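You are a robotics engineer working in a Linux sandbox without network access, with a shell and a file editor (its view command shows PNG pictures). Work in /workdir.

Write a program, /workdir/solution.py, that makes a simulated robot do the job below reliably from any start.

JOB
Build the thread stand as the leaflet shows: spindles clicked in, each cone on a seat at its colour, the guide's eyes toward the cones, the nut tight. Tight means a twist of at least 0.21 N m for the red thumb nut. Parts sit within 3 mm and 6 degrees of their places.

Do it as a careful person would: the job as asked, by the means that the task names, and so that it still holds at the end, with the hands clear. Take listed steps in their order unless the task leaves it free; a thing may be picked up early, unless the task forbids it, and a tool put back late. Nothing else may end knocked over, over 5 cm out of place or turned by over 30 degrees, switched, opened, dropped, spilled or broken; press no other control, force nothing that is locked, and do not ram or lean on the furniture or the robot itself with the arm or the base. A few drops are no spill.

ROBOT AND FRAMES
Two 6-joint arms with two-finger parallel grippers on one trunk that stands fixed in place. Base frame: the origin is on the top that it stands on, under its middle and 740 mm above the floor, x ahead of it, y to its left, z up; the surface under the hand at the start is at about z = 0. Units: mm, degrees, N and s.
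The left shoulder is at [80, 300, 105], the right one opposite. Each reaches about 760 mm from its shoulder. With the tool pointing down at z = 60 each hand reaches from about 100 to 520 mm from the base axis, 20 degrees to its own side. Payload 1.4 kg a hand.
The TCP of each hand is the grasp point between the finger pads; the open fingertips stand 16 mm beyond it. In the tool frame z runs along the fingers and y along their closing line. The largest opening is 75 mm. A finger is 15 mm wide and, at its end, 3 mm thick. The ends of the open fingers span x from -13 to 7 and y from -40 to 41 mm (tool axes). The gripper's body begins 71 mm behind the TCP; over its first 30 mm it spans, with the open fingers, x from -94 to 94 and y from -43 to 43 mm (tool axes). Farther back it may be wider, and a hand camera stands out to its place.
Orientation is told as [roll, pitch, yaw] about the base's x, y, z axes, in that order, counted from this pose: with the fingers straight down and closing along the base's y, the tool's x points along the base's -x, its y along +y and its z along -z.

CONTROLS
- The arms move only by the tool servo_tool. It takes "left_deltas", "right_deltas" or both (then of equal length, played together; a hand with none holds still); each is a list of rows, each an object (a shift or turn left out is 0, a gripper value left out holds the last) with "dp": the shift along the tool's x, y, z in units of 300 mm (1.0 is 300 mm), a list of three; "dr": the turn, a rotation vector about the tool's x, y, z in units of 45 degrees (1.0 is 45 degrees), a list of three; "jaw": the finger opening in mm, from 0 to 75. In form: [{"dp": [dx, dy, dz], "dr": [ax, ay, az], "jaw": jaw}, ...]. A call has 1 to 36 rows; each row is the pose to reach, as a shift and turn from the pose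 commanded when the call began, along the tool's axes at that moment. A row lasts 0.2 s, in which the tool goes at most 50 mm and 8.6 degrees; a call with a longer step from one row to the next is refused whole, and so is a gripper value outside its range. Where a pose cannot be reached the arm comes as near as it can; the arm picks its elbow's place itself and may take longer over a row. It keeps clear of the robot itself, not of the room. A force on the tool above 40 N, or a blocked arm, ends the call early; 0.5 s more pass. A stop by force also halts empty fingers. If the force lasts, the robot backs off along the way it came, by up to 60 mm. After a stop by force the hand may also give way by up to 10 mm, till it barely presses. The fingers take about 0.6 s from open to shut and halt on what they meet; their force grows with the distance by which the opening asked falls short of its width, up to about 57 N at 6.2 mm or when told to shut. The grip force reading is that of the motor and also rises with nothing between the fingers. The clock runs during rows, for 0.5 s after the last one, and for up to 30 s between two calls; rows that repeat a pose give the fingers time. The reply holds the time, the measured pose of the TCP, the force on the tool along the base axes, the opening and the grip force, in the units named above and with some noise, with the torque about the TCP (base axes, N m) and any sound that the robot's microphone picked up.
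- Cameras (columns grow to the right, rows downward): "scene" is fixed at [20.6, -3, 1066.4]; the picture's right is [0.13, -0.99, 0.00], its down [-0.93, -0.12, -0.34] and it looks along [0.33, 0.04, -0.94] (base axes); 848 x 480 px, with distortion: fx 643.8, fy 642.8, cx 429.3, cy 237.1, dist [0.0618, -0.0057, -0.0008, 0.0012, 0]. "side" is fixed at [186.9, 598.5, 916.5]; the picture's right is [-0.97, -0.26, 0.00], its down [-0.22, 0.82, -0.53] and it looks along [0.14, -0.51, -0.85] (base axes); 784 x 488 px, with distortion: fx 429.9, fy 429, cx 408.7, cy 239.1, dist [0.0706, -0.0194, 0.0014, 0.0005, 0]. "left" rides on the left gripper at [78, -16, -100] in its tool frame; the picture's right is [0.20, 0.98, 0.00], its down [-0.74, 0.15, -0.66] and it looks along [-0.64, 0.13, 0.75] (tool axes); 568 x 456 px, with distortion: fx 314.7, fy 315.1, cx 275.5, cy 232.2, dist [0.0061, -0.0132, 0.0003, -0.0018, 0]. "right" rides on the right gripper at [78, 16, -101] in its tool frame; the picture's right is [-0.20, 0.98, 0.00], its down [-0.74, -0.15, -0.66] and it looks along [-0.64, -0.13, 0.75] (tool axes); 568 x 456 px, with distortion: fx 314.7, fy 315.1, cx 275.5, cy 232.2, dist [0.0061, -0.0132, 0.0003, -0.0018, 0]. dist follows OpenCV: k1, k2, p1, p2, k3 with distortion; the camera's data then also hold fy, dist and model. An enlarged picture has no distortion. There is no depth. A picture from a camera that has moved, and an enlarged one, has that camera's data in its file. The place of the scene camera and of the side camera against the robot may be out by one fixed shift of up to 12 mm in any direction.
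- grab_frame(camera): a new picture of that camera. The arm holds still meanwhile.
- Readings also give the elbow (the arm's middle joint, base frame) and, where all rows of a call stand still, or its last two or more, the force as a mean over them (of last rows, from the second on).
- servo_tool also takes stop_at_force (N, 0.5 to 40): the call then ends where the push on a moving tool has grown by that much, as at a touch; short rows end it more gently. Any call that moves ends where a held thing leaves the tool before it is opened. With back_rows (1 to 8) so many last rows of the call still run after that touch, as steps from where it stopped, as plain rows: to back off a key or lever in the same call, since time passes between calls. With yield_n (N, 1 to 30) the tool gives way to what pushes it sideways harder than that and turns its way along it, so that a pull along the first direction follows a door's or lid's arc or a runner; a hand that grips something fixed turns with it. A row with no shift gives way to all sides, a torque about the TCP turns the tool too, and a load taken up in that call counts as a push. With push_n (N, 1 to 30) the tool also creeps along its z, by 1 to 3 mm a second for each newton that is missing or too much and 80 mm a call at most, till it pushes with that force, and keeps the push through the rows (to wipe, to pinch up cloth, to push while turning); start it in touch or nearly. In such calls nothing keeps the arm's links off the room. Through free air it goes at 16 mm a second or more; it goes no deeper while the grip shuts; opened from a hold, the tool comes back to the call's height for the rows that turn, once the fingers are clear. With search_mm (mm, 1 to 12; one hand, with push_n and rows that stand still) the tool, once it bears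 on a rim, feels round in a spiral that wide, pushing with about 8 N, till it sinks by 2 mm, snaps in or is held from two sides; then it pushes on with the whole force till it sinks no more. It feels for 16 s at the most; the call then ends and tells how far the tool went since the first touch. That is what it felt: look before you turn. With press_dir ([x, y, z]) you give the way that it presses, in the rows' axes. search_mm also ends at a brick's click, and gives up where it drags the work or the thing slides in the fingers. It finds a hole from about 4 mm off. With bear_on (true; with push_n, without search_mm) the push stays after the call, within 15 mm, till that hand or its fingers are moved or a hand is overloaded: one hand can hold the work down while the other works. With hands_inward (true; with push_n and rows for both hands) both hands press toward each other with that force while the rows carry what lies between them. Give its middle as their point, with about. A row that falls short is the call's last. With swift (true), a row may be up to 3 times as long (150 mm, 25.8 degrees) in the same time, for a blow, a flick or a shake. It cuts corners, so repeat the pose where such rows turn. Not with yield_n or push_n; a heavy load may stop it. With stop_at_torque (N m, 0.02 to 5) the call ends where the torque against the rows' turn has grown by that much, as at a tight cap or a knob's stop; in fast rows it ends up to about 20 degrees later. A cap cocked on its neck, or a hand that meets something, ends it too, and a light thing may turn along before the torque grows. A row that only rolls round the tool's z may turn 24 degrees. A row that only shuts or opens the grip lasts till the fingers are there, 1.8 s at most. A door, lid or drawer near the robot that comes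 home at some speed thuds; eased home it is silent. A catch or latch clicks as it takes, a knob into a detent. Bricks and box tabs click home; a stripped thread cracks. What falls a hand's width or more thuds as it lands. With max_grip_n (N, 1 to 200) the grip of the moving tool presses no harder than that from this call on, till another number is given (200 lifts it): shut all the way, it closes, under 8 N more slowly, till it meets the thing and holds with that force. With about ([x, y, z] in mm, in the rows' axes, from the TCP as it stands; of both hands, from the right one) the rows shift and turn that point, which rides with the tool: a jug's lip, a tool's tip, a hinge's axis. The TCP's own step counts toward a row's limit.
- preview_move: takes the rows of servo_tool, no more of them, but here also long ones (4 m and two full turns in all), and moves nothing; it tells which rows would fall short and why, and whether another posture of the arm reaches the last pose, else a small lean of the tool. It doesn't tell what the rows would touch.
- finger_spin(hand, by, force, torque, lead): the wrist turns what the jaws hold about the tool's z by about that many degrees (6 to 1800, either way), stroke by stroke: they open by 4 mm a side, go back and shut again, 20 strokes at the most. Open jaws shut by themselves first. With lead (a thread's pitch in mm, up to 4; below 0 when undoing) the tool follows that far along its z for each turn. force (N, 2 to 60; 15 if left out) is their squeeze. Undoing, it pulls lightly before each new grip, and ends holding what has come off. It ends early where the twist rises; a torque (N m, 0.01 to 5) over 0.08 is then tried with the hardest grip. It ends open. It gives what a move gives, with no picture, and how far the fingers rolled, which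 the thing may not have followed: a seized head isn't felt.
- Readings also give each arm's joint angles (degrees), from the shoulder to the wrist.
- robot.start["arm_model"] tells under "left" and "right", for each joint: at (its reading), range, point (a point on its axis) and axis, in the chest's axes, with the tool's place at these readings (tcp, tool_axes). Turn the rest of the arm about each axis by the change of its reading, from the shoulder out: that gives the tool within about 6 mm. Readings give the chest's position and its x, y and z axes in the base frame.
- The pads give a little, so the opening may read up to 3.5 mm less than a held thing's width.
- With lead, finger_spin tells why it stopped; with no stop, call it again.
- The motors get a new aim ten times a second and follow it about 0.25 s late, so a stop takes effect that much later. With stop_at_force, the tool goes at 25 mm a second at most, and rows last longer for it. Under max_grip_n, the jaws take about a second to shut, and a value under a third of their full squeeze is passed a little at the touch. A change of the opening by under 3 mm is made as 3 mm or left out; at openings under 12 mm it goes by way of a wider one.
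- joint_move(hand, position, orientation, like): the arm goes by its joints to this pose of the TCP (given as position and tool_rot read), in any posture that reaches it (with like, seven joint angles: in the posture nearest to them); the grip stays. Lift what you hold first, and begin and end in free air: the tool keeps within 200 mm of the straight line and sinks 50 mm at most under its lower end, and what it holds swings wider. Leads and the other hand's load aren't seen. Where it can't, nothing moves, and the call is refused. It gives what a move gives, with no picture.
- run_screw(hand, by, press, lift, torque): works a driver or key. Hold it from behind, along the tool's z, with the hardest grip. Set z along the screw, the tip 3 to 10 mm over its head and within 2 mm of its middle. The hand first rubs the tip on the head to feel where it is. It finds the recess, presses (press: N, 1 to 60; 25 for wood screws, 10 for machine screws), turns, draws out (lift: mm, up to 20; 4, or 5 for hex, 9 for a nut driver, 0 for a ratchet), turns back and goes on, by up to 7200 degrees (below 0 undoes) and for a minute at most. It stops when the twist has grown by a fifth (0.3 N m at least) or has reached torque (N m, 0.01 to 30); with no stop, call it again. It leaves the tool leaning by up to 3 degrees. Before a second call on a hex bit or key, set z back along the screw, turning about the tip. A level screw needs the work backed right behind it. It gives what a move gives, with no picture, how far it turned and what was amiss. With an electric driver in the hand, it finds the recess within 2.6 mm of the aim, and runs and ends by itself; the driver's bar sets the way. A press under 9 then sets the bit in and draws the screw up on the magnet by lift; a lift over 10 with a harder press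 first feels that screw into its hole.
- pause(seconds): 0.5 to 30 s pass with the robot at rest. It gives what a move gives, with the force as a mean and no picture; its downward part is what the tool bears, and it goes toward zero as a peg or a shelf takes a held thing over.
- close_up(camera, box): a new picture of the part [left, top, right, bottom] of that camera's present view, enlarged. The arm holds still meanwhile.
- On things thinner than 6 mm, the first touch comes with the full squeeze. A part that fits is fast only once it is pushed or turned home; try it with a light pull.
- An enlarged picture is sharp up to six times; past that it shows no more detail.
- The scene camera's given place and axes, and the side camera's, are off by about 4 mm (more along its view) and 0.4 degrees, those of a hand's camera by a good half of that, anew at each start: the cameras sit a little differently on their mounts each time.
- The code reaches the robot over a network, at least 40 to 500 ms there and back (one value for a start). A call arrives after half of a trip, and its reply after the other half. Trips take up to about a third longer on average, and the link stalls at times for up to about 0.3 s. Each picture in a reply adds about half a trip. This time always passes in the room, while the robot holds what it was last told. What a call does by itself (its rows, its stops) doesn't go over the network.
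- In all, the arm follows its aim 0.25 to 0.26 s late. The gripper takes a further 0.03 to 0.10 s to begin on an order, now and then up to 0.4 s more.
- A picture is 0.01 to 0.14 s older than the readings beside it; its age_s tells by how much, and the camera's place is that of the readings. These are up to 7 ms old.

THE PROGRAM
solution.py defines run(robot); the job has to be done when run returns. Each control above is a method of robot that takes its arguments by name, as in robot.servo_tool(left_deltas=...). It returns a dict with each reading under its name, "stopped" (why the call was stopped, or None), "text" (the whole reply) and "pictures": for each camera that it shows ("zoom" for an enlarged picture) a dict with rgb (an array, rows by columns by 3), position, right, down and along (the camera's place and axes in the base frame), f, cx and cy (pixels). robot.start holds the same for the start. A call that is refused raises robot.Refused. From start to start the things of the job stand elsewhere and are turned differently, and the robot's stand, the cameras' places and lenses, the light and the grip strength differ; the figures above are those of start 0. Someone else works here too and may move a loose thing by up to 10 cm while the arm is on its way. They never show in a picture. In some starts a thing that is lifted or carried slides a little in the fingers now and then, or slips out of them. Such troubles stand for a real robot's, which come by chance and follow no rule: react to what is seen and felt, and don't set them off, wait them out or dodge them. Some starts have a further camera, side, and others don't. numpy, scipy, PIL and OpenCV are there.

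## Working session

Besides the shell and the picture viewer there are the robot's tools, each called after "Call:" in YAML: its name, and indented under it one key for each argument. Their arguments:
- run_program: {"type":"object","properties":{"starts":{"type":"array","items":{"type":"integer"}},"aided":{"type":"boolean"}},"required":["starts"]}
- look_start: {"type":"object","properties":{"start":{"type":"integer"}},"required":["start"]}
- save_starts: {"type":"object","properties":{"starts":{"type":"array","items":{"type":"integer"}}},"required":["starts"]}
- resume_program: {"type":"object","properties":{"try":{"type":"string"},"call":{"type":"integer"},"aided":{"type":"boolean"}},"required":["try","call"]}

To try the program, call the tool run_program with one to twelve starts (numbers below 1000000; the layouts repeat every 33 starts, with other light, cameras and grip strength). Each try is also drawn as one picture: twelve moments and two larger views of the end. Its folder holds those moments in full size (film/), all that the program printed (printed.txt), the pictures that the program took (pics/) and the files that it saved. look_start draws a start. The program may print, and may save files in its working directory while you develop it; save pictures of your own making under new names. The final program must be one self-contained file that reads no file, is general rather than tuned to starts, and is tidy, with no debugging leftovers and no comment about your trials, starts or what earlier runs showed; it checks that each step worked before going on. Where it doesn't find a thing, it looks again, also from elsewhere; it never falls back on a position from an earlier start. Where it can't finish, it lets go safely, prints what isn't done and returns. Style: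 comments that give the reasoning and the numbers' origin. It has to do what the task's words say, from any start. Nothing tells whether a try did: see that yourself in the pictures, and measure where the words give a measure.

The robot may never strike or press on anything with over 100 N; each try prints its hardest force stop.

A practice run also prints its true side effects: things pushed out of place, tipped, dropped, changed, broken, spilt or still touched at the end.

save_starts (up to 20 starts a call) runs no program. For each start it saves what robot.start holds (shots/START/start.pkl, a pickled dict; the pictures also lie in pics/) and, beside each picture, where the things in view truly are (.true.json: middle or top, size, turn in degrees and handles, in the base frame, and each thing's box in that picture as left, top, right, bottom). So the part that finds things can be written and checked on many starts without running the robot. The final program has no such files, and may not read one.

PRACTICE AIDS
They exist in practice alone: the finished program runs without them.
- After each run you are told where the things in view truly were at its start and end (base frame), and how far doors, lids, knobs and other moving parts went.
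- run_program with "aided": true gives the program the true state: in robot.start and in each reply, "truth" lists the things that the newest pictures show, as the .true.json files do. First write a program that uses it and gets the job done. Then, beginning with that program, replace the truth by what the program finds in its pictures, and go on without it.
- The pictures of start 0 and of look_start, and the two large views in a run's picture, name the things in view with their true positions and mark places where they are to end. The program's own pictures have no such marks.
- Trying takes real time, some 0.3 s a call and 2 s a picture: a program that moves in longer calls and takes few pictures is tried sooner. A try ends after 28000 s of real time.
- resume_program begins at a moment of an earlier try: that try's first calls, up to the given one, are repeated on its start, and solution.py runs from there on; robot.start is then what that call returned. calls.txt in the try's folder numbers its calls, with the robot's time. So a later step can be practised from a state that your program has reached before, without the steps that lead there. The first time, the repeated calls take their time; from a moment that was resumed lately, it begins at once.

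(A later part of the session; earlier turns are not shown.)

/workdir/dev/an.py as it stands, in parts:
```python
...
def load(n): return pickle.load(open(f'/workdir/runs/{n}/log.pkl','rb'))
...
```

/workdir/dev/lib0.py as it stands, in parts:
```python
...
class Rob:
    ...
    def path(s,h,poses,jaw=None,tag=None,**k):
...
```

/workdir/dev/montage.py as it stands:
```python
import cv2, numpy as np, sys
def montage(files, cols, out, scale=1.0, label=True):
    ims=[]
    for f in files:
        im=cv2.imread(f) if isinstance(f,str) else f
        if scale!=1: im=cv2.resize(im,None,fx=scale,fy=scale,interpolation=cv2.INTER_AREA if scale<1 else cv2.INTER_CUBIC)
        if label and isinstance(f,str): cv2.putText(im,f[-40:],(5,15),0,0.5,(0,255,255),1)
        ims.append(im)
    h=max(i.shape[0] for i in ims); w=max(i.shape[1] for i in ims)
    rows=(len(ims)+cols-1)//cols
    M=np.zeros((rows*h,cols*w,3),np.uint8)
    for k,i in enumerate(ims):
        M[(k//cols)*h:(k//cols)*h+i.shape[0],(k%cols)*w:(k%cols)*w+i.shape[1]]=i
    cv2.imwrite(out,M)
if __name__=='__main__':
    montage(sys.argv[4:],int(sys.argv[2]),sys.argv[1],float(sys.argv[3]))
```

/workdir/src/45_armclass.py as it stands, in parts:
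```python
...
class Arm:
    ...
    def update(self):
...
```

```bash
cd /workdir; cat src/60_* src/70_*
```

```text
# ----------------------------------------------------------------------------------------------
# Calibration. Each arm looks at the stand's base from several postures. The base's edges tell
# where the camera truly was, and the arm's model is fitted to that.
# ----------------------------------------------------------------------------------------------
def rise_from_start(cell):
    """Straight up, tipping outward as the wrist needs it, and then to the parking places."""
    for arm in cell.arms:
        arm.take_up_command()
        arm.glide(shift(arm.tcp()[:3, 3] + 160 * UP) @ tool_turn(arm.q[0], 35 * DEG), 35)
        cell.park(arm)


def sight_base(cell, arm, base, doubt):
    """One picture's measure of the base, which may appear up to doubt mm off its place."""
    view = cell.view(arm)
    seen = base.at(base.T)
    if doubt > 4:
        sweep([view], seen, turn(2, np.arange(-6, 6.1, 1.5) * DEG * doubt / 50), doubt, doubt / 10)
    for reach in (max(doubt / 6, 4), 3):
        seen.cov = spread(seen.T, (4, 4, 3), (10, 10, 15))
        fit([view], [seen], reach, cell.things[1:])
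    note("base sighting", arm.name, [view], [seen], twist_between(base.T, seen.T))
    if seen.support < 0.6 or seen.seen < 120:
        return None
    # The model itself is good to about 0.08 degrees and 0.35 mm.
    cov = seen.posterior + spread(seen.T, [0.08] * 3, [0.35] * 3)
    return arm.q, arm.way, inv(view.camera.T) @ seen.T, np.linalg.cholesky(inv(cov)).T


def fit_model(sightings, base, guess):
    """Fits the errors of the arms, and the base's place on the table. Returns the misfits."""
    arms = [arm for arm in sightings if sightings[arm]]
    data = {arm: [np.array(column) for column in zip(*sightings[arm])] for arm in arms}

    def unpack(x):
        T = nudged(guess, np.array([0, 0, 0.6 * DEG * x[2], 6 * x[0], 6 * x[1], 0]))
        return T, ERRORS[:, 0] + ERRORS[:, 1] * x[3:].reshape(len(arms), -1)

    def misfit(x):
        T, errors = unpack(x)
        parts = []
        for arm, e in zip(arms, errors):
            q, way, seen, weight = data[arm]
            twists = twist_between(T, arm.frames(q, way, e)[-1] @ arm.lens_mount(e) @ seen)
            parts.append(np.einsum("nij,nj->ni", weight, twists).ravel())
        return np.concatenate([*parts, x])

    start = np.concatenate([np.zeros(3), *((arm.errors - ERRORS[:, 0]) / ERRORS[:, 1] for arm in arms)])
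    result = least_squares(misfit, start, loss="soft_l1", f_scale=3, max_nfev=25)
    base.T, errors = unpack(result.x)
    for arm, e in zip(arms, errors):
        arm.errors = e
    return np.linalg.norm(result.fun[:-len(start)].reshape(-1, 6), axis=1)


def calibrate(cell, base, sightings, guess, count, distance, elevation):
    """Takes count more sightings with each arm, from postures unlike those so far."""
    marks = BASE.creases[::8, :3]
    for arm in cell.arms:
        postures = cell.outlooks(arm, base.middle(), distance, elevation, count=40000)[:800]
        visited, wanted = [entry[0] for entry in sightings[arm]], len(sightings[arm]) + count
        for _ in range(2 * count):
            novelty = np.min([np.linalg.norm(postures - q, axis=1) for q in visited or [arm.q]], 0)
            if len(sightings[arm]) == wanted or not cell.go_and_look(
                    arm, postures, apply(base.T, marks), cell.things[1:], -3 * novelty * bool(visited), 0.7):
                break
            visited.append(arm.q)
            sighting = sight_base(cell, arm, base, (50, 40, 30, 20, 12)[min(len(sightings[arm]), 4)])
            if sighting:
                sightings[arm].append(sighting)
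                note("model", arm.name, arm.q / DEG, fit_model(sightings, base, guess)[-1])
        if len(sightings[arm]) < wanted - 2:
            raise Trouble(f"the {arm.name} camera does not show the base clearly")
        cell.park(arm)


def look_over(cell):
    """Six pictures by each hand from 470 mm up, which between them cover all within reach."""
    pictures = []
    for arm in cell.arms:
        for way, headings in ((1, (55, 15, -25)), (-1, (-50, -20, 10))):
            for heading in headings:
                outer = -arm.side
                cell.travel(arm, np.array([outer * heading, -12, 85, 80, outer * way * 38, -outer * way * 108]) * DEG)
                pictures.append((cell.view(arm), arm, arm.q, arm.way))
        cell.park(arm)
    return pictures


# ----------------------------------------------------------------------------------------------
# Handling. A grip is the tool's pose in the part's frame. The hand comes and goes along its own
# axis, which keeps the part in its camera's view, and it lifts and lowers straight up and down.
# ----------------------------------------------------------------------------------------------
class Lost(Trouble):
    """A part is not where it was seen last."""


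Grip = collections.namedtuple("Grip", "cost pose width roll", defaults=[np.eye(4)])
Kind = collections.namedtuple("Kind", "grips turns force")
Move = collections.namedtuple("Move", "cost arm grip spin")
ROUND = turn(2, np.arange(24) * 15 * DEG)
SQUARE = turn(2, np.arange(4) * np.pi / 2)
KEYED = np.eye(4)[None]
GAPE = 17  # the fingers open this much wider than the part


def upright_grip(height, tilt, pad=0.0):
    """The part's axis passes between the pads at this height, pad mm beyond the TCP."""
    return shift(0, 0, height) @ tool_turn(0, tilt * DEG) @ shift(0, 0, -pad)


def tip_grip(tilt):
    """For flat parts: the fingertips' lowest corner stays 2 mm above the part's underside."""
    return upright_grip(2 + 6 * np.cos(tilt * DEG) + 6.5 * abs(np.sin(tilt * DEG)), tilt, 9)


def bar_grips(places, rolls, width, depth):
    """At places between the eyes, from the sides that the rolls turn upward. The hand's camera
    would meet the bar at a tilt of 45 degrees."""
    return [Grip(abs(t - 10) / 30 + abs(x) / 60, shift(x, 0, 5.8) @ turn(0, roll * DEG) @ turn(2, flip)
                 @ shift(0, 0, -depth / 2) @ tip_grip(t), width)
            for t in (10, 25, -15, 35, 41) for x in places for roll in rolls for flip in (0, np.pi)]


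# Grips come with a cost. The wrist cannot point the tool straight down above z = 180, so tall
# work needs a tilt. At 10 degrees the wrist lies over the TCP, which suits a hard push. The mast
# is taken as low as the gripper's body allows, so that the camera sees its foot. Cones and seats
# are hollow, so they get a light grip.
KINDS = {
    SPINDLE: Kind([Grip(abs(t - 10) / 15, upright_grip(78, t), 10)
                   for t in (10, 20, 0, 30, 40, 50, 60)], ROUND, 60),
    SEAT: Kind([Grip(abs(t - 10) / 25, upright_grip(20, t, 6), 25)
                for t in (10, 20, 0, 30, 40, -15, -30, 55)], ROUND, 25),
    CONE: Kind([Grip(abs(t - 25) / 30, upright_grip(72, t, 4), 40)
                for t in (25, 15, 35, 45, 0, 55, -15, -30)], ROUND, 18),
    MAST: Kind([Grip(abs(t - 20) / 20, upright_grip(max(MAST_TOP - 67 / np.cos(t * DEG), 100), t, 5), 14)
                for t in (20, 10, 30, 40, 0, 50, 60)], SQUARE, 60),
    BAR: Kind(bar_grips((-20, 20), (0, 180), 20, 12) + bar_grips((-108, -34, 34, 108), (90, -90), 12, 20),
              KEYED, 60),
    NUT: Kind([Grip(0, shift(0, 0, 2) @ tip_grip(t), 30) for t in (26, 32, 38, 43)], ROUND, 40),
}


def strain(q):
    """A straight wrist is the most exact, and postures near a limit leave no room to correct."""
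    slack = joint_room(q).min(-1)
    return np.where(slack > 3, ((q[..., 4] / 0.7) ** 2 + (q[..., 5] / 1.8) ** 2).mean(-1)
                    + np.maximum(10 - slack, 0) / 7, np.inf)


def stance(cell, arm, width, tools, rise, around):
    """Of several tool poses, the one that is best to come to, to leave, and to rise from by so
    many mm: its cost and its index."""
    q = arm.joints_for(np.stack([tools @ shift(0, 0, -40), tools @ shift(0, 0, -20), tools,
                                 shift(UP * rise / 2) @ tools, shift(UP * rise) @ tools], 1))
    costs, best = strain(q), (np.inf, None)
    for k in np.argsort(costs):
        if costs[k] >= best[0]:
            break
        gap = min(cell.room(arm, q[k, :3], width + GAPE, around).min(),
                  cell.room(arm, q[k, 3:], width, around).min())
        cost = costs[k] + (max(15 - gap, 0) / 6) ** 2
        if gap > 2.5 and cost < best[0]:
            best = (cost, k)
    return best


def plan(cell, part, goal, rise, start=None):
    """The best arm and grip to take the part to a goal pose that is entered from rise mm above.
    A round or square part may arrive spun about its own axis."""
    kind, around = KINDS[part.shape], cell.standing(part)
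    start = part.T if start is None else start
    best = Move(np.inf, None, None, None)
    for arm in cell.arms:
        for grip in kind.grips:
            cost, G, width, _ = grip
            if cost < best.cost:
                pick_cost, i = stance(cell, arm, width, start @ kind.turns @ G, 30, around)
                if cost + pick_cost < best.cost:
                    place_cost, j = stance(cell, arm, width, goal @ kind.turns @ G, rise, around)
                    if cost + pick_cost + place_cost < best.cost:
                        best = Move(cost + pick_cost + place_cost, arm, grip._replace(pose=kind.turns[i] @ G),
                                    kind.turns[j] @ inv(kind.turns[i]))
    return best


def bar_moves(cell, bar, T, rise, leans=(0,)):
    """The best moves of each arm for the bar at T. At the end of its reach a hand may lean across
    the bar; shutting then rolls the bar up onto an edge."""
    moves = []
    for arm in cell.arms:
        found = []
        for grip, lean in itertools.product(KINDS[BAR].grips, leans):
            rise_of_middle = T[2, :3] * grip.width / 2 * abs(np.sin(lean * DEG))
            roll = shift(rise_of_middle + 5.8 * UP) @ turn(0, lean * DEG) @ shift(-5.8 * UP)
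            cost = stance(cell, arm, grip.width, (T @ roll @ grip.pose)[None], rise, cell.standing(bar))[0]
            found.append(Move(grip.cost + abs(lean) / 5 + cost, arm, grip._replace(roll=roll), KEYED[0]))
        moves += sorted((move for move in found if move.cost < np.inf), key=lambda move: move.cost)[:12]
    return moves


def meeting(cell, part, give, take):
    """Where in the air one hand can pass the part to the other: the cost and the part's pose."""
    count, around = 6000, cell.standing(part)
    poses = np.tile(np.eye(4), (count, 1, 1))
    poses[:, :3, :3] = Rotation.from_quat(cell.random.normal(size=(count, 4))).as_matrix()
    poses[:, :3, 3] = cell.random.uniform((220, -180, 200), (480, 180, 380), (count, 3))
    ways = [move.arm.joints_for(np.stack([poses @ move.grip.pose @ shift(0, 0, -back) for back in (0, 40, 80)], 1))
            for move in (give, take)]
    # Held level, the part does not tend to swing round between the pads.
    costs = strain(ways[0]) + strain(ways[1]) + 2 * poses[:, 2, 0] ** 2
    for k in np.argsort(costs)[:25]:
        if costs[k] == np.inf:
            break
        bodies = [move.arm.body(way[k, 0], move.grip.width + GAPE) for move, way in zip((give, take), ways)]
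        gaps = [cell.room(give.arm, ways[0][k], give.grip.width + GAPE, around + bodies[1]),
                cell.room(take.arm, ways[1][k], take.grip.width + GAPE, around + bodies[0]),
                clearance([part.at(poses[k:k + 1])], around + cell.fixtures + bodies[0][3:] + bodies[1][3:]) - 15]
        if np.concatenate(gaps).min() > 15:
            return costs[k], poses[k]
    return np.inf, None


def plan_bar(cell, bar, goal, rise):
    """The grip that can lift the bar is seldom one that can reach the mast's top, so the bar may
    change hands once or twice. Returns the moves and the poses at which it does."""
    chains = []
    for first, last in itertools.product(bar_moves(cell, bar, bar.T, 40, (0, -10, 10, -20, 20)),
                                         bar_moves(cell, bar, goal, rise)):
        if first.arm is not last.arm:
            chains.append([first, last])
        elif first.grip.pose is last.grip.pose:
            chains.append([first._replace(cost=first.cost + last.cost)])
        else:
            chains += [[first, Move(grip.cost, cell.other(first.arm), grip, KEYED[0]), last]
                       for grip in KINDS[BAR].grips if grip.width == 12 and grip.cost < 1.2]
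    costs = [sum(move.cost + 2 for move in chain) if all(
        abs(a.grip.pose[0, 3] - b.grip.pose[0, 3]) > 40 for a, b in zip(chain, chain[1:])) else np.inf
             for chain in chains]
    best, known = (np.inf, None, None), {}
    for k in np.argsort(costs):
        if costs[k] + len(chains[k]) > best[0] or costs[k] == np.inf or len(known) > 60:
            break
        meetings = []
        for a, b in zip(chains[k], chains[k][1:]):
            key = frozenset((move.arm, id(move.grip.pose)) for move in (a, b))
            known[key] = known.get(key) or meeting(cell, bar, a, b)
            meetings.append(known[key])
        cost = costs[k] + sum(cost for cost, _ in meetings) / 2
        if cost < best[0]:
            best = (cost, chains[k], [T for _, T in meetings])
    return best


def free_length(arm, T, way, longest):
    """How far, up to longest mm, the tool can go from T along a direction."""
    lengths = np.arange(0, longest + 1, 5)
    poses = np.array([shift(way * length) @ T for length in lengths])
    blocked = np.flatnonzero(joint_room(arm.joints_for(poses)) < 2)
    return lengths[max(blocked[0] - 1, 0)] if len(blocked) else lengths[-1]


def clear_of(part, T):
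    """How far back along its axis the tool must be for even shut fingers to clear the part."""
    backs = np.arange(10, 130, 5)
    hands = Thing("hand", hand_shape(0), np.array([T @ shift(0, 0, -back) for back in backs]))
    return backs[np.argmax(clearance([hands], [part]) > 8)]


def loose_in_hand(part, tool):
    """Between flat pads a part can slide and swing, but hardly leave their plane."""
    lever = np.eye(6)
    lever[3:, :3] = np.cross(np.eye(3), part.T[:3, 3] - tool[:3, 3]).T
    return lever @ spread(tool, (0.7, 2, 1), (2, 0.8, 2)) @ lever.T


def swings(arm, degrees):
    """Turns of the held part about the fingers' closing line, up to so many degrees either way."""
    step = min(200 / arm.held.size(), 2)
    ticks = np.arange(-(degrees // step), degrees // step + 1) * step
    return inv(arm.in_hand) @ turn(1, ticks * DEG) @ arm.in_hand


def inspect(cell, arm, part, reach):
    """Measures a part that the hand is about to take, with that hand's camera."""
    view = cell.view(arm, part.middle(), min(0.8 * part.size(), 200) + 2 * reach + 20)
    seen, others, giver = part.at(part.T), cell.standing(part), cell.other(arm)
    if giver.held is part:
        sweep([view], seen, swings(giver, reach), 4, 1, others, across_sight(view, part.middle()))
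        seen.cov = loose_in_hand(part, giver.tcp()) + spread(seen.T, [0.3] * 3, [2] * 3)
    else:
        sweep([view], seen, KEYED, reach, 1.5, others)
        # Its height is free by 1.5 mm, to take up what the arm's model misses here.
        seen.cov = spread(seen.T, (0.4, 0.4, 0.01 if KINDS[part.shape].turns is ROUND else 3), (5, 5, 1.5))
    fit([view], [seen], 2.5, others, {seen: seen.T if giver.held is part else part.T})
    note("inspect", [view], [seen], twist_between(part.T, seen.T))
    if seen.support < 0.55 or seen.seen < 25:
        raise Lost(f"the {part.name} is not where it was")
    part.T = seen.T
    if giver.held is part:
        giver.in_hand = inv(giver.tcp()) @ part.T


def take_hold(cell, arm, part, grip):
    """Comes up to the part, looking as it comes, and shuts the fingers on it."""
    G = grip.roll @ grip.pose
    T = part.T @ G
    near = clear_of(part, T)
    far = free_length(arm, T, -T[:3, 2], near + 40)
    cell.travel(arm, arm.joints_for(T @ shift(0, 0, -far)), grip.width + GAPE)
    inspect(cell, arm, part, 12)
    if far > near + 10:
        arm.glide(part.T @ G @ shift(0, 0, -near))
        inspect(cell, arm, part, 4)
    T = part.T @ G
    arm.glide(T, 12)
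    arm.settle(T, 1.0)
    note("at grip", twist_between(T, arm.tcp()))
    arm.jaws(0, 6, max_grip_n=KINDS[part.shape].force)
    note("shut", arm.reading("gripper_width"), arm.reading("gripper_force"), twist_between(T, arm.tcp()))
    # The pads give, so the opening may read 3.5 mm under the part's width.
    if not grip.width - 5 < arm.reading("gripper_width") < grip.width + 3:
        arm.jaws(grip.width + GAPE)
        arm.glide(T @ shift(0, 0, -far))
        raise Lost(f"the fingers missed the {part.name}")
    # Shutting squares the part between the pads, so only a miss within their plane remains.
    miss = twist_between(np.eye(4), inv(arm.tcp()) @ T) * (0, 1, 0, 1, 0, 1)
    arm.held, arm.in_hand = part, nudged(np.eye(4), miss) @ inv(grip.pose)


def pick(cell, part, move):
    arm = move.arm
    take_hold(cell, arm, part, move.grip)
    arm.glide(shift(UP * free_length(arm, arm.tcp(), UP, 60)) @ arm.tcp(), 12)
    note("lifted", arm.reading("gripper_width"), arm.reading("contact_force"))


def let_go(cell, arm):
    """Takes the strain out of the arm, so that it does not spring, then opens and draws back."""
    part = arm.held
    arm.ramp([arm.q])
    arm.jaws(arm.reading("gripper_width") + GAPE)
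    arm.held, T = None, arm.tcp()
    back = free_length(arm, T, -T[:3, 2], clear_of(part, T) + 15)
    arm.glide(T @ shift(0, 0, -back), 15)


def hand_over(cell, part, move, T):
    """The other arm brings the part to the pose T, and this move's arm takes it there."""
    giver = cell.other(move.arm)
    cell.travel(giver, giver.joints_for(T @ inv(giver.in_hand)))
    take_hold(cell, move.arm, part, move.grip)
    let_go(cell, giver)
    cell.park(giver)


def watch(cell, arm, point):
    """Brings the other arm's camera to see the point from the side of this arm's camera."""
    watcher = cell.other(arm)
    sight = (arm.tcp() @ arm.lens_mount())[:3, 3] - point
    postures = cell.outlooks(watcher, point, (200, 520), (12, 50))
    across = (watcher.frames(postures)[-1] @ watcher.lens_mount())[:, :3, 3] - point
    alike = np.abs(unit(across[:, :2]) @ unit(sight[:2]))
    costs = 4 * alike ** 2 + np.linalg.norm(across, axis=1) / 100
    points = point + np.array(list(itertools.product((-12, 12), (-12, 12), (2, 25))))
    blockers = [*cell.standing(), *arm.body()]
    return [watcher] if cell.go_and_look(watcher, postures, points, blockers, costs, 1.0) else []


def sight_work(cell, eyes, target, point, width, search):
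    """Measures the held part and its target in the same pictures. Their distance from each other
    is then exact, whatever the arms' models miss. Returns the target as the first eye has it."""
    arm, others = eyes[0], cell.standing(target)
    part, tool, seen = arm.held, arm.tcp(), target.at(target.T)
    views = [cell.view(eye, point, width) for eye in eyes]
    sweep(views, part, swings(arm, search), search, 1, [seen, *others], tool[:3, [0, 2]].T)
    part.cov = loose_in_hand(part, tool)
    # The mast has play in its socket; the base lies flat.
    seen.cov = spread(seen.T, *(((1, 1, 1.5), (2, 2, 1)) if target.shape is MAST else ((0.3, 0.3, 0.5), (2.5, 2.5, 1.5))))
    for view in views[1:]:
        # The two arms' models differ by a mm or two, so the second camera is set by what both see.
        view.camera.cov = spread(view.camera.T, [0.15] * 3, [1.5] * 3)
    priors = {t: t.T for t in (part, seen, *(view.camera for view in views))}
    align(views, [part, seen], point, 5, others)
    fit(views, [part, seen], 1.8, others, priors)
    note("work", views, [part, seen], twist_between(tool @ arm.in_hand, part.T), twist_between(target.T, seen.T))
    arm.in_hand = inv(tool) @ part.T
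    return seen
```

```bash
cd /workdir; cat src/80_*; for f in dev/devtools.py dev/xlib.py dev/x8.py dev/x9.py dev/x6.py dev/x3.py dev/build.py dev/dry.sh dev/fakepatch.py dev/fake.py; do echo "#### $f"; cat $f; done
```

```text
# ----------------------------------------------------------------------------------------------
# Fitting. A site is a part's final pose in its target's frame, and how deep it goes in.
# ----------------------------------------------------------------------------------------------
Site = collections.namedtuple("Site", "target pose depth")


def tool_for(arm, goal, height):
    """The tool's pose that has the held part so high over its goal."""
    return shift(UP * height) @ goal @ inv(arm.in_hand)


def offset(arm, goal):
    return arm.held.T[:3, 3] - goal[:3, 3]


def push(arm, goal, force, height=None):
    """Presses on the held part's foot with a force (N) while it stands upright over its goal."""
    height = offset(arm, goal)[2] if height is None else height
    arm.ramp([arm.bear(tool_for(arm, goal, height), goal[:3, 3] + UP * height, force)])


def line_up(cell, eyes, site, widths, within):
    """Brings the part to hang 4 mm over its site. Returns its goal as the carrying arm has it."""
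    arm = eyes[0]
    for look, width in enumerate(widths):
        mouth = apply(site.target.T @ site.pose, UP * site.depth)
        seen = sight_work(cell, eyes, site.target, (mouth + arm.held.middle()) / 2 if look == 0 else mouth + 12 * UP,
                          width, 6 if look == 0 else 1.5)
        goal = seen.T @ site.pose
        T = tool_for(arm, goal, site.depth + 4)
        if look == 0:
            arm.glide(T, 10)
        arm.settle(T, within, arm.in_hand[:3, 3])
        note("lined up", twist_between(T @ arm.in_hand, arm.held.T))
    return goal


def enter(arm, goal, rim, deep=5.0):
    """Lowers the part some mm past a rim. If it lands on the rim, it is drawn toward the middle
    under a light push, harder each time, till it drops in."""
    arm.glide(tool_for(arm, goal, rim - deep), 3)
    for step in range(9):
        off = offset(arm, goal)
        note("enter", off - UP * rim, arm.reading("contact_force"))
        if off[2] < rim - deep / 2:
            return
        down = 2 + 0.5 * step
        push(arm, goal, -down * (UP + min(0.2 * step, 1.2) * unit(off * (1, 1, 0))), off[2] - 1)
    raise Trouble(f"the {arm.held.name} does not go in")


def lower(arm, goal):
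    """Slides the part down to its goal, 20 mm at a time, and presses it there lightly."""
    while offset(arm, goal)[2] > 4:
        before = offset(arm, goal)[2]
        arm.glide(tool_for(arm, goal, max(before - 20, 0)), 7)
        note("lower", offset(arm, goal), arm.reading("contact_force"))
        if offset(arm, goal)[2] > before - 2:
            break
    push(arm, goal, -4 * UP)
    note("down", twist_between(goal, arm.held.T), arm.reading("contact_force"))


def click_home(arm, goal):
    """Pushes harder step by step till the click is heard; push fits take up to 25 N."""
    for force in range(10, 38, 4):
        push(arm, goal, -force * UP, 1)
        note("press", force, twist_between(goal, arm.held.T), arm.reading("contact_force"))
        if "heard" in arm.cell.reply["text"]:
            push(arm, goal, -2 * UP, 0)
            return
    push(arm, goal, -2 * UP, 0)
    raise Trouble("the spindle does not click")


def install(cell, arm, site):
    """Puts the held part into its site and lets go of it."""
    part, goal = arm.held, site.target.T @ site.pose
    cell.travel(arm, arm.joints_for(tool_for(arm, goal, site.depth + 15)))
    close = part.shape not in (SEAT, CONE)
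    eyes = [arm] + (watch(cell, arm, goal[:3, 3] + UP * site.depth) if close else [])
    goal = line_up(cell, eyes, site, (150, 90) if close else (260,), 0.5 if close else 1.0)
    enter(arm, goal, site.depth, 5 if close else 10)
    if part.shape is BAR:
        arm.glide(tool_for(arm, goal, 14), 5)
        enter(arm, goal, 11)
    if part.shape is SPINDLE:
        click_home(arm, goal)
    else:
        lower(arm, goal)
    let_go(cell, arm)
    part.T = site.target.T @ site.pose
    for eye in eyes:
        note("after", [cell.view(eye, part.middle(), min(part.size(), 150) + 30)], [part])
    if eyes[1:]:
        cell.park(eyes[1])


def set_down(cell, arm, goal):
    """Stands the held part on the table."""
    part = arm.held
    cell.travel(arm, arm.joints_for(tool_for(arm, goal, 25)))
    lower(arm, goal)
    let_go(cell, arm)
    part.T = level(*part.T[:2, 3], 0, yaw_of(part.T))
#### dev/devtools.py


# ---- development only ----
import os, pickle, time, traceback
np.set_printoptions(precision=2, suppress=True, linewidth=200)
class Spy:
    def __init__(s, robot):
        s.r = robot; s.start = robot.start; s.Refused = robot.Refused; s.log = []; s.n = 0; s.clock = 0
    def __getattr__(s, name):
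        def f(**k):
            t = time.time()
            try: r = getattr(s.r, name)(**k)
            except s.Refused as e:
                s.log.append(dict(name=name, args=k, refused=str(e))); raise
            s.n += 1; s.clock = r.get('clock', s.clock)
            lite = dict(r); lite['pictures'] = {c: {a: b for a, b in p.items() if a != 'rgb'} for c, p in r.get('pictures', {}).items()}
            s.log.append(dict(name=name, args=k, reply=lite, n=s.n, dt=time.time() - t))
            for l in r['text'].split('\n'):
                if l and name not in ('close_up', 'grab_frame') and not l.startswith(('clock', 'left_', 'right_', 'chest', 'left joints', 'right joints', 'truth')): say('   |', l[:200])
            return r
        return f
SPY = None; NOTE_N = [0]; LINES = []; DRAW = [True]
def say(*a):
    LINES.append(f'[{SPY.n if SPY else 0}] ' + ' '.join(str(x) for x in a))
    if ECHO[0]: print(LINES[-1])
ECHO = [False]
def overlay(view, things, others=()):
    im = np.ascontiguousarray(np.clip(view.image, 0, 255).astype(np.uint8)[..., ::-1])
    for t in things:
        pts, px, nr, col = view.outline(t, [*things, *others])
        if not len(pts): continue
        sc = view.scale(pts.mean(0)); off = view.find_edges(px, nr, col, 1.5 + 0.15 * sc)
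        for p, o in zip(px, off):
            cv2.circle(im, (int(round(p[0] * 8)), int(round(p[1] * 8))), 8, (0, 255, 0) if abs(o) < 0.8 + 0.15 * sc else (0, 0, 255), -1, cv2.LINE_AA, 3)
    return im
def note(*a):
    out = []; views = things = None
    for x in a:
        if isinstance(x, list) and x and isinstance(x[0], View): views = x
        elif isinstance(x, list) and x and isinstance(x[0], Thing):
            things = x; out += [f'<{t.name} {t.T[:3, 3].round(1)} lean {lean_of(t.T) / DEG:.1f} yaw {yaw_of(t.T) / DEG:.1f} sup {getattr(t, "support", -1):.2f}/{getattr(t, "seen", -1)}>' for t in x]
        elif isinstance(x, np.ndarray) and x.shape == (6,) and np.abs(x[:3]).max() < 0.5: out.append(f'rot{(x[:3] / DEG).round(2)} mm{x[3:].round(2)}')
        elif isinstance(x, (float, np.floating)): out.append(f'{x:.2f}')
        else: out.append(x)
    if views and things and DRAW[0]:
        NOTE_N[0] += 1; os.makedirs('ov', exist_ok=True)
        ims = [overlay(v, things, [t for t in CELL[0].things if all(np.abs(t.T - u.T).max() > 8 or t.shape is not u.shape for u in things)] if CELL[0] else ()) for v in views]; H = max(i.shape[0] for i in ims)
        name = f'ov_{NOTE_N[0]:03d}.jpg'
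        cv2.imwrite(name, np.hstack([np.pad(i, ((0, H - i.shape[0]), (0, 2), (0, 0))) for i in ims]), [1, 85]); out.append(name)
    say(*out)
CELL = [None]
def truth_things(start):
    return start.get('truth', [])
def dev_run(robot, body):
    global SPY
    SPY = Spy(robot); t0 = time.time(); c0 = time.process_time()
    try: body(SPY)
    except Exception:
        say(traceback.format_exc()); print(traceback.format_exc()[-900:])
    finally:
        start = dict(robot.start)
        pickle.dump(dict(start=start, log=SPY.log), open('log.pkl', 'wb'))
        open('notes.txt', 'w').write('\n'.join(LINES) + '\n')
        print(f'calls {SPY.n} clock {SPY.clock:.0f} real {time.time() - t0:.0f} cpu {time.process_time() - c0:.0f}')
#### dev/xlib.py
def from_truth(t):
    shape = {'thread stand base': BASE, 'grey cone seat': SEAT, 'square mast': MAST, 'thread guide bar': BAR, 'steel spindle': SPINDLE}.get(t['name'], CONE if 'cone' in t['name'] else NUT)
    name = {BASE: 'base', SEAT: 'seat', MAST: 'mast', BAR: 'bar', SPINDLE: 'spindle', NUT: 'nut'}.get(shape, t['name'].split()[0] + ' cone')
    T = level(*t['centre'][:2], t['foot_top_z'][0], t['yaw'] * DEG)
    if shape is BAR: T = T @ shift(0, 12.7, 0)
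    return Thing(name, shape, T)
def truth_world(truth, leaflet=(566, 83, -94.5), nut=None):
    things = [from_truth(t) for t in truth if 'spindle' not in t['name']]
    things.sort(key=lambda t: t.name != 'base')
    mast = [t for t in things if t.name == 'mast'][0]; x, y = mast.T[:2, 3]
    things += [Thing('spindle', SPINDLE, level(x, y + 42 * k, 9)) for k in range(5, 0, -1)]
    things.append(Thing('rack', RACK, level(x, y + 105, 0, -90 * DEG)))
    things.append(Thing('leaflet', LEAFLET, level(*leaflet[:2], 0, leaflet[2] * DEG)))
    if nut and not [t for t in things if t.name == 'nut']: things.append(Thing('nut', NUT, level(*nut)))
    return things
def save_state(cell, name):
    st = dict(n=SPY.n, things=[(t.name, t.T) for t in cell.things], arms=[dict(errors=a.errors, aim=a.aim, way=a.way, mount=a.mount, in_hand=a.in_hand, held=cell.things.index(a.held) if a.held else None) for a in cell.arms])
    pickle.dump(st, open(f'state_{name}.pkl', 'wb')); say('state', name)
    pickle.dump(dict(errors=[a.errors for a in cell.arms]), open('cal.pkl', 'wb'))
def shape_named(n): return CONE if 'cone' in n else dict(base=BASE, seat=SEAT, mast=MAST, bar=BAR, spindle=SPINDLE, nut=NUT, rack=RACK, rest=REST, leaflet=LEAFLET)[n]
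def load_state(robot, run, name, first='010_start0'):
    st = pickle.load(open(f'/workdir/runs/{run}/state_{name}.pkl', 'rb')); first = pickle.load(open(f'/workdir/runs/{first}/log.pkl', 'rb'))['start']
    now = robot.start; robot.start = first; cell = CELL[0] = Cell(robot); cell.reply = now; cell.unknown = []
    cell.things = [Thing(n, shape_named(n), T) for n, T in st['things']]
    for a, s in zip(cell.arms, st['arms']):
        a.q = solve_joints(a.foot, a.read_pose()); h = s.pop('held'); s.pop('load', 0); a.__dict__.update(s); a.held = None if h is None else cell.things[h]
    return cell
def named(cell, n): return [t for t in cell.things if t.name == n]
#### dev/x8.py
def body(robot):
    if type(robot.r).__name__ == "Fake":
        cell = CELL[0] = Cell(robot); cell.things = truth_world(robot.start['truth'], nut=(468, -50, 0)); rise_from_start(cell); cell.unknown = []
    else: cell = load_state(robot, '017_start0', 'staged')
    base = cell.things[0]; mast = named(cell, 'mast')[0]; bar = named(cell, 'bar')[0]; nut = named(cell, 'nut')[0]
    bar.T = level(502.5, 251, 14.5, -90 * DEG); mast.T = base.T @ shift(*SOCKET, 6.5)
    spot = level(290, -250) if type(robot.r).__name__ != "Fake" else level(350, -490)
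    nut.T = spot
    site = Site(mast, shift(0, 0, SHOULDER), MAST_TOP - SHOULDER)
    cost, chain, places = plan_bar(cell, bar, mast.T @ site.pose, 43); note('PLAN', cost, [(v.arm.name, v.grip.width) for v in chain])
    cell.park(cell.other(chain[0].arm)); pick(cell, bar, chain[0])
    for move, T in zip(chain[1:], places): hand_over(cell, bar, move, T)
    save_state(cell, 'taken')
    install(cell, chain[-1].arm, site)
    save_state(cell, 'bar')
    site = Site(mast, shift(0, 0, SHOULDER + 12), 16)
    move = plan(cell, nut, mast.T @ site.pose @ shift(0, 0, 12), 19); arm = move.arm; note('PLAN', move.cost, arm.name, arm.joints_for(mast.T @ site.pose @ move.spin @ move.grip.pose) / DEG)
    cell.park(cell.other(arm)); site = site._replace(pose=site.pose @ move.spin); pick(cell, nut, move)
    goal = site.target.T @ site.pose
    cell.travel(arm, arm.joints_for(tool_for(arm, goal, site.depth + 15)))
    eyes = [arm] + watch(cell, arm, goal[:3, 3] + UP * site.depth)
    goal = line_up(cell, eyes, site, (110, 70), 0.5)
    for a in np.arange(-120, 121, 15):
        q = arm.joints_for(np.array([tool_for(arm, goal @ turn(2, a * DEG), h) for h in (0, 18)])); note('PLAN', a, joint_room(q).min(), q[1] / DEG)
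    pickle.dump(goal, open('goal.pkl', 'wb')); save_state(cell, 'nut')
def run(robot): dev_run(robot, body)
#### dev/x9.py
def look_nut(cell, eyes, nut, mast, tag):
    views = [cell.view(eye, nut.middle(), 70) for eye in eyes]; seen = mast.at(mast.T); others = cell.standing(nut, mast)
    nut.cov = spread(nut.T, (3, 3, .01), (2, 2, 2)); seen.cov = spread(seen.T, (1, 1, 1.5), (2, 2, 1))
    for v in views[1:]: v.camera.cov = spread(v.camera.T, [0.15] * 3, [1.5] * 3)
    n0 = nut.T; align(views, [nut, seen], nut.middle(), 4, others); fit(views, [nut, seen], 1.8, others)
    note(tag, views, [nut, seen], (inv(seen.T) @ nut.T)[:3, 3])
def body(robot):
    cell = load_state(robot, '019_start0', 'turning'); goal = pickle.load(open('/workdir/runs/018_start0/goal.pkl', 'rb'))
    mast = named(cell, 'mast')[0]; nut = named(cell, 'nut')[0]; arm = cell.arms[0]; eyes = [arm, cell.arms[1]]; base = cell.things[0]; bar = named(cell, 'bar')[0]
    arm.take_up_command()
    G = KINDS[NUT].grips[1].pose; mid = min(ROUND, key=lambda S: np.abs(twist_between(goal @ S @ turn(2, 40 * DEG) @ G, arm.tcp())[:3]).sum()); G = mid @ shift(0, 0, 2) @ G
    def az(): return yaw_of(inv(goal) @ arm.tcp() @ inv(G))
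    def go(angles, jaw, **k):
        arm.follow(arm.joints_for(goal @ turn(2, np.array(angles) * DEG) @ G), jaw, 1, **k)
        note('tq', az() / DEG, (arm.tcp() @ inv(G))[:3, 3] - goal[:3, 3], arm.reading('contact_force'), arm.reading('wrist_torque'), arm.reading('gripper_width'))
    for rep in range(2):
        go(np.linspace(az() / DEG, 44 - 10, 8), 42); arm.jaws(0, 6, max_grip_n=60)
        for a in range(34, -35, -10):
            go(np.linspace(a, a - 10, 4), 0)
            if 'heard' in cell.reply['text']: break
        arm.ramp([arm.q]); arm.jaws(42)
        if any('heard' in l for l in LINES): break
def run(robot): dev_run(robot, body)
#### dev/x6.py
def body(robot):
    if type(robot.r).__name__ == "Fake": cell = CELL[0] = Cell(robot); cell.things = truth_world(robot.start['truth'], nut=(468, -50, 0)); rise_from_start(cell); cell.unknown = []
    else: cell = load_state(robot, '014_start0', 'seats')
    base = cell.things[0]
    for t in named(cell, 'seat')[:2]: t.T = shift(0, 0, 3) @ t.T
    def do(part, site):
        move = plan(cell, part, site.target.T @ site.pose, site.depth + 20); note('PLAN', part.name, move.cost, move.arm.name, move.arm.joints_for(part.T @ move.grip) / DEG)
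        cell.park(cell.other(move.arm)); install(cell, part, site, move)
    for c, h in zip(('teal', 'pink'), HOLES): do(named(cell, c + ' cone')[0], Site(base, shift(*h, 25), 77.5))
    save_state(cell, 'cones')
    do(named(cell, 'mast')[0], Site(base, shift(*SOCKET, 6), 34))
    save_state(cell, 'mast')
def run(robot): dev_run(robot, body)
#### dev/x3.py
def body(robot):
    if type(robot.r).__name__ == "Fake": cell = CELL[0] = Cell(robot); cell.things = truth_world(robot.start['truth'], nut=(468, -50, 0)); rise_from_start(cell); cell.unknown = []
    else:
        cell = CELL[0] = Cell(robot); things = truth_world(robot.start['truth'], nut=(468, -50, 0)); base = things[0]; true = base.T; cell.things = [base]
        rise_from_start(cell); DRAW[0] = False
        sightings = {arm: [] for arm in cell.arms}
        calibrate(cell, base, sightings, true, 4, (280, 450), (30, 88))
        cell.unknown = []; cell.things = things
        calibrate(cell, base, sightings, true, 5, (180, 330), (25, 88)); DRAW[0] = True
        save_state(cell, 'cal')
    base = cell.things[0]
    part = named(cell, 'spindle')[0]; goal = base.T @ shift(*HOLES[0], 3)
    move = plan(cell, part, goal, 40); note('plan', move.cost, move.arm.name, move.arm.joints_for(part.T @ move.grip) / DEG, move.arm.joints_for(goal @ move.seat @ move.grip) / DEG)
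    pick(cell, part, move); arm = move.arm
    cell.travel(arm, arm.joints_for(shift(0, 0, 35) @ goal @ move.seat @ inv(arm.in_hand)))
    point = apply(goal, (0, 0, 15))
    eyes = [arm] + watch(cell, arm, point, [base])
    save_state(cell, 'hover')
    for eye in eyes: cell.view(eye); cell.view(eye, part.T[:3, 3] + 10 * UP, 40)
    target = base.at(base.T); sight_work(cell, arm, eyes, target, point + 35 * UP, 130, True)
def run(robot): dev_run(robot, body)
#### dev/build.py
import sys,glob
src=''.join(open(f).read() for f in sorted(glob.glob('/workdir/src/*.py')))
extra=''.join(open(f).read() for f in ['/workdir/dev/devtools.py']+sys.argv[1:])
open('/workdir/solution.py','w').write(src+extra)
#### dev/dry.sh
#!/bin/bash
# dry.sh xN.py [start]
cd /workdir; python3 dev/build.py dev/xlib.py dev/$1; cd /tmp/w
python3 /workdir/dev/tf.py ${2:-0} "exec(open('/workdir/dev/fakepatch.py').read())" > dry.txt 2>&1
grep -E "^\[[0-9]+\] PLAN|^calls" dry.txt | cut -c1-160; grep -A30 -m1 Traceback dry.txt | grep -vE '^\s+(\^|~)' | head -14 | cut -c1-200
#### dev/fakepatch.py
def _insp(cell,arm,part,reach): pass
m.inspect=_insp
_j=m.Arm.jaws
def jaws(s,opening,rows=4,**k):
    _j(s,opening if opening>0 or 'max_grip_n' not in k else W[0],rows)
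W=[10]; m.Arm.jaws=jaws
_p=m.take_hold
def take_hold(cell,arm,part,G): W[0]=G.width; _p(cell,arm,part,G)
m.take_hold=take_hold
_sw=m.sight_work
def sight_work(cell,eyes,target,point,width,search):
    keep=eyes[0].in_hand; _sw(cell,eyes,target,point,width,search); eyes[0].in_hand=keep; eyes[0].update(); return target
m.sight_work=sight_work
_c=m.click_home
def click_home(arm,goal):
    arm.cell.robot.r.state['text']='heard: snap'; _c(arm,goal); arm.cell.robot.r.state['text']=''
m.click_home=click_home
#### dev/fake.py
"""A kinematic stand-in for the robot, to catch slips of the pen before a real run; and a replay of logged runs."""
import sys,pickle,json,glob,os,numpy as np,cv2,importlib.util
from scipy.spatial.transform import Rotation as Ro
def load_module(path='/workdir/solution.py'):
    sp=importlib.util.spec_from_file_location('sol',path); m=importlib.util.module_from_spec(sp); sys.modules['sol']=m; sp.loader.exec_module(m); return m
class Refused(Exception): pass
class End(BaseException): pass
class Replay:
    Refused=Refused
    def __init__(s,run,strict=True):
        s.dir=f'/workdir/runs/{run}'; d=pickle.load(open(s.dir+'/log.pkl','rb')); s.start=d['start']; s.log=d['log']; s.i=0; s.stop=None
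        fs=sorted((f for f in glob.glob(s.dir+'/pics/*.png') if '/000_' not in f),key=lambda f:int(os.path.basename(f).split('_')[0])); s.files=dict(zip([e['n'] for e in s.log if e.get('reply',{}).get('pictures')],fs))
    def __getattr__(s,name):
        def f(**k):
            if s.i>=len(s.log): raise End('log over')
            e=s.log[s.i]
            if s.stop and e.get('n',0)>=s.stop: raise End('stop')
            s.i+=1
            if e['name']!=name: raise End(f'diverged at {s.i}: {name} vs {e["name"]}')
            if 'refused' in e: raise Refused(e['refused'])
            return s.reply(e)
        return f
    def reply(s,e):
        r=dict(e['reply']); r['pictures']={}
        for c,p in e['reply']['pictures'].items():
            r['pictures'][c]=dict(p,rgb=cv2.imread(s.files[e['n']])[...,::-1].copy())
        return r
class Fake:
    Refused=Refused
    def __init__(s,n,m):
        s.start=pickle.load(open(f'/workdir/shots/{n}/start.pkl','rb')); s.m=m; T={}
        for f in glob.glob(f'/workdir/shots/{n}/pics/*.true.json'):
            for t in json.load(open(f))['things']: T[(t['name'],tuple(t['centre']))]=t
        s.start['truth']=list(T.values()); s.state={k:v for k,v in s.start.items() if k not in('pictures',)}; s.state['text']=''; s.state['pictures']={}
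    def get(s,h): return s.m.pose(Ro.from_euler('xyz',s.state[h+'_tool_rot'],degrees=True).as_rotvec(),s.state[h+'_position'])@s.m.TOOL_DOWN
    def put(s,h,T):
        q=np.degrees(s.m.solve_joints(s.m.shift(*s.start['arm_model'][h]['point'][0][:2],0),T)); q[[0,4,5]]*=1 if h=='right' else -1
        s.state[h+'_joint angles']=[q[0],q[1],0,q[2],q[3],q[4]+90,q[5]]; s.state[h+'_position']=T[:3,3].tolist(); s.state[h+'_tool_rot']=Ro.from_matrix((T@s.m.TOOL_DOWN)[:3,:3]).as_euler('xyz',degrees=True).tolist()
    def joint_move(s,hand,position,orientation,**k):
        s.state[hand+'_position']=position; s.state[hand+'_tool_rot']=orientation; s.put(hand,s.get(hand)); return dict(s.state)
    def servo_tool(s,**k):
        for h in('left','right'):
            if h+'_deltas' in k:
                T0=s.get(h); prev=np.eye(4)
                for r in k[h+'_deltas']:
                    T=s.m.pose(np.array(r['dr'])*np.pi/4,np.array(r['dp'])*300); w=s.m.twist_between(prev,T); prev=T
                    if np.linalg.norm(w[3:])>50 or np.degrees(np.linalg.norm(w[:3]))>8.6: raise Refused(f'long row {np.linalg.norm(w[3:])} {np.degrees(np.linalg.norm(w[:3]))}')
                    if 'jaw' in r: s.state[h+'_gripper_width']=r['jaw']
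                s.put(h,T0@T); s.state['clock']+=0.2*len(k[h+'_deltas'])+.5
        return dict(s.state)
    def pause(s,**k): return dict(s.state)
    def grab_frame(s,camera): return dict(s.state,pictures={camera:s.start['pictures'][camera]})
    def close_up(s,camera,box): return dict(text='',pictures={'zoom':s.start['pictures'][camera]})
```

```bash
cd /workdir; cat dev/off.py dev/tf.py dev/ov.py dev/x1.py; ls runs; ls runs/008_start20/pics | head -60; python3 - <<'E'
import json,glob,collections
c=collections.Counter()
for n in range(33):
    s=set()
    for f in glob.glob(f'/workdir/shots/{n}/pics/*.true.json'):
        for t in json.load(open(f))['things']: s.add(t['name'])
    c.update(s)
print(c)
E
```

```text
import sys; sys.path.insert(0,'/workdir/dev')
from fake import *
from montage import montage
np.set_printoptions(precision=2,suppress=True,linewidth=170)
def build(*extra):
    src=''.join(open(f).read() for f in sorted(glob.glob('/workdir/src/*.py')))+''.join(open('/workdir/dev/'+f).read() for f in ('devtools.py',)+extra)
    p=f'/tmp/w/sol_{os.getpid()}.py'; open(p,'w').write(src); m=load_module(p); m.ECHO[0]=True; return m
def run_views(m,run,errors=None,only=None):
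    """all pictures of a run as Views with calibrated cameras: {n:(view,eye,q,way)}"""
    R=Replay(run); c=m.Cell(R); c.unknown=[]
    if errors is None: errors=pickle.load(open(R.dir+'/cal.pkl','rb'))['errors']
    for a,e in zip(c.arms,errors): a.errors=e
    out={}
    for e in R.log:
        if 'refused' in e: continue
        if 'left_position' in e['reply']:
            c.reply=e['reply']; [a.update() for a in c.arms]
        if e['reply']['pictures'] and (only is None or e['n'] in only):
            name=e['args']['camera']; eye={'left':c.arms[0],'right':c.arms[1]}.get(name,name)
            T=eye.tcp()@eye.lens_mount() if name in('left','right') else c.places[name]
            v=m.View(list(R.reply(e)['pictures'].values())[0],m.Thing(name,None,T),c.blockers(eye)); v.tcps=[a.tcp() for a in c.arms]; v.reply=c.reply
            v.rgb=list(R.reply(e)['pictures'].values())[0]['rgb']; out[e['n']]=v
    return c,out
def plane(v,O,ex,ey,xs,ys,s,step=None,gain=1):
    """picture of the plane O + x ex + y ey, with a mm grid"""
    x=np.arange(xs[0],xs[1],1/s); y=np.arange(ys[1],ys[0],-1/s); X,Y=np.meshgrid(x,y)
    P=np.array(O,float)+X[...,None]*np.array(ex)+Y[...,None]*np.array(ey); px=v.project(P).astype(np.float32)
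    im=cv2.remap(np.ascontiguousarray(v.rgb[...,::-1]),px[...,0],px[...,1],cv2.INTER_CUBIC)
    if gain!=1: im=(255*(im/255.)**gain).astype(np.uint8)
    if step:
        g=im.copy()
        for a in np.arange(np.ceil(xs[0]/step)*step,xs[1],step): u=int(round((a-xs[0])*s)); cv2.line(g,(u,0),(u,len(y)),(255,255,0),1)
        for a in np.arange(np.ceil(ys[0]/step)*step,ys[1],step): u=int(round((ys[1]-a)*s)); cv2.line(g,(0,u),(len(x),u),(255,255,0),1)
        im=cv2.addWeighted(im,.75,g,.25,0)
        for a in np.arange(np.ceil(xs[0]/step/2)*step*2,xs[1],2*step): cv2.putText(im,f'{a:g}',(int((a-xs[0])*s)-5,10),0,.35,(0,0,255),1)
        for a in np.arange(np.ceil(ys[0]/step/2)*step*2,ys[1],2*step): cv2.putText(im,f'{a:g}',(0,int((ys[1]-a)*s)+4),0,.35,(0,0,255),1)
    return im
def tile(ims,cols,out='/workdir/dev/m1.png',scale=1): montage(ims,cols,out,scale)
def side(m,v,T,xs,zs,s,step,gain=1):
    d=v.camera.T[:3,3]-T[:3,3]; ex=m.unit(np.cross(T[:3,2],d)); return plane(v,T[:3,3],ex,T[:3,2],xs,zs,s,step,gain)
def tune(m,make,p0,cases,reach=3,rounds=4,sd=2.):
    """cases: list of (views, T, cov). Fits shape parameters and poses together."""
    from scipy.optimize import least_squares
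    p=np.array(p0,float); Ts=[c[1] for c in cases]; n=len(p)
    for r in range(rounds):
        data=[]; S=make(*p); dS=[make(*(p+1e-3*e)) for e in np.eye(n)]
        for k,(vs,T0,cov) in enumerate(cases):
            for v in vs:
                eye=m.apply(m.inv(Ts[k]),v.camera.T[:3,3]); rows=S.edges(eye); t=m.Thing('x',S,Ts[k])
                pts,px,nr,col=v.outline(t)
                if not len(pts): continue
                loc=m.apply(m.inv(Ts[k]),pts); sc=v.scale(pts.mean(0)); off=v.find_edges(px,nr,col,max(2,reach*sc*.55**r))
                G=[]
                for s2 in dS:
                    e2=s2.edges(eye)[:,:3]; i=np.linalg.norm(loc[:,None]-e2[None],axis=2).argmin(1); d=(e2[i]-loc)/1e-3; d[np.linalg.norm(d,axis=1)>20]=0; G.append(d)
                ok=np.isfinite(off); data.append((k,v,loc[ok],np.array(G)[:,ok],nr[ok],((px*nr).sum(1)+off)[ok],sc))
        def res(x):
            o=[]
            for k,v,loc,G,nr,goal,sc in data:
                o.append(((v.project(m.apply(m.nudged(Ts[k],x[n+6*k:n+6*k+6]),loc+np.tensordot(x[:n],G,1)))*nr).sum(1)-goal)/(.3+.05*sc))
            for k,(vs,T0,cov) in enumerate(cases): o.append(np.linalg.cholesky(np.linalg.inv(cov)).T@m.twist_between(T0,m.nudged(Ts[k],x[n+6*k:n+6*k+6])))
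            return np.r_[np.concatenate(o),(p+x[:n]-p0)/sd]
        s=least_squares(res,np.zeros(n+6*len(cases)),loss='soft_l1',x_scale='jac'); p=p+s.x[:n]; Ts=[m.nudged(T,s.x[n+6*k:n+6*k+6]) for k,T in enumerate(Ts)]
    print('params',p,'+-',np.sqrt(np.diag(np.linalg.pinv(s.jac.T@s.jac)))[:n]); return p,Ts
def resumed_views(m,run,first='010_start0',only=None):
    global Replay
    _R=Replay
    def R2(r):
        x=_R(r); x.start=pickle.load(open(f'/workdir/runs/{first}/log.pkl','rb'))['start']; return x
    Replay=R2
    try: return run_views(m,run,only=only)
    finally: Replay=_R
import sys; sys.path.insert(0,'/workdir/dev')
from fake import *
m=load_module(); m.ECHO[0]=True; m.DRAW[0]=False
if len(sys.argv)>2: exec(sys.argv[2])
m.run(Fake(int(sys.argv[1]),m))
import sys; sys.path.insert(0,'/workdir/dev')
import cv2,glob
from montage import montage
run=glob.glob(f'/workdir/runs/{int(sys.argv[1]):03d}_*' if sys.argv[1].isdigit() else f'/workdir/runs/{sys.argv[1]}')[0]
montage([cv2.imread(f'{run}/ov_{int(i):03d}.jpg') for i in sys.argv[4:]],int(sys.argv[2]),'/workdir/dev/m1.png',float(sys.argv[3]))
def from_truth(t):
    shape = {'thread stand base': BASE, 'grey cone seat': SEAT, 'square mast': MAST, 'thread guide bar': BAR, 'steel spindle': SPINDLE}.get(t['name'], CONE if 'cone' in t['name'] else NUT)
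    name = {BASE: 'base', SEAT: 'seat', MAST: 'mast', BAR: 'bar', SPINDLE: 'spindle', NUT: 'nut'}.get(shape, t['name'].split()[0] + ' cone')
    return Thing(name, shape, level(*t['centre'][:2], t['foot_top_z'][0], t['yaw'] * DEG))
def body(robot):
    cell = CELL[0] = Cell(robot)
    things = [from_truth(t) for t in robot.start['truth']]
    base = [t for t in things if t.name == 'base'][0]
    true = base.T
    cell.things = [base]
    rise_from_start(cell)
    views = [cell.view(name) for name in cell.fixed]
    sightings = {arm: [] for arm in cell.arms}
    pictures = look_over(cell)
    calibrate(cell, base, sightings, true, 4, (280, 450), (30, 88))
    e1 = [a.errors for a in cell.arms]
    cell.unknown = [Thing("unknown", Shape([box((570, 900), (-900, 900), (0, 330)), box((130, 900), (-900, 900), (0, 105))]), np.eye(4))]
    cell.things += [t for t in things if t is not base]
    calibrate(cell, base, sightings, true, 5, (180, 330), (25, 88))
    note('base', [base], twist_between(true, base.T), fit_model(sightings, base, true))
    for a in cell.arms: note(a.errors)
    pickle.dump(dict(errors=[a.errors for a in cell.arms], e1=e1, base=base.T, sightings=[sightings[a] for a in cell.arms]), open('cal.pkl', 'wb'))
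def run(robot): dev_run(robot, body)
003_start11
004_start11
005_start0
005_start20
005_start33
006_start0
007_start0
008_start0
008_start20
009_start0
010_start0
011_start0
012_start0
013_start0
014_start0
015_start0
016_start0
017_start0
018_start0
019_start0
020_start0
021_start0
022_start0
000_left.json
000_left.png
000_right.json
000_right.png
000_scene.json
000_scene.png
000_side.json
000_side.png
009_scene.json
009_scene.png
010_side.json
010_side.png
014_left.json
014_left.png
016_left.json
016_left.png
019_left.json
019_left.png
024_left.json
024_left.png
026_left.json
026_left.png
029_left.json
029_left.png
036_right.json
036_right.png
038_right.json
038_right.png
041_right.json
041_right.png
046_right.json
046_right.png
048_right.json
048_right.png
051_right.json
051_right.png
058_left.json
058_left.png
063_left.json
063_left.png
067_left.json
067_left.png
071_left.json
071_left.png
077_right.json
077_right.png
083_right.json
083_right.png
088_right.json
088_right.png
090_right.json
090_right.png
096_left.json
096_left.png
100_left.json
100_left.png
103_left.json
103_left.png
105_left.json
105_left.png
Counter({'square mast': 32, 'thread stand base': 32, 'teal thread cone': 32, 'yellow thread cone': 32, 'purple thread cone': 32, 'black thread cone': 32, 'thread guide bar': 32, 'grey cone seat': 32, 'pink thread cone': 32, 'steel spindle': 32})
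```

```bash
mkdir -p /tmp/w; cd /workdir; python3 - <<'E'
import sys; sys.path.insert(0,'dev')
import cv2
from montage import montage
d='runs/008_start20/pics/'
fs=['009_scene','010_side','014_left','016_left','019_left','024_left','026_left','029_left','036_right','038_right','041_right','046_right','048_right','051_right']
ims=[cv2.resize(cv2.imread(d+f+'.png'),(568,456)) for f in fs]
montage(ims,4,'dev/m1.png',0.8)
E
```

```text
(no output)
```

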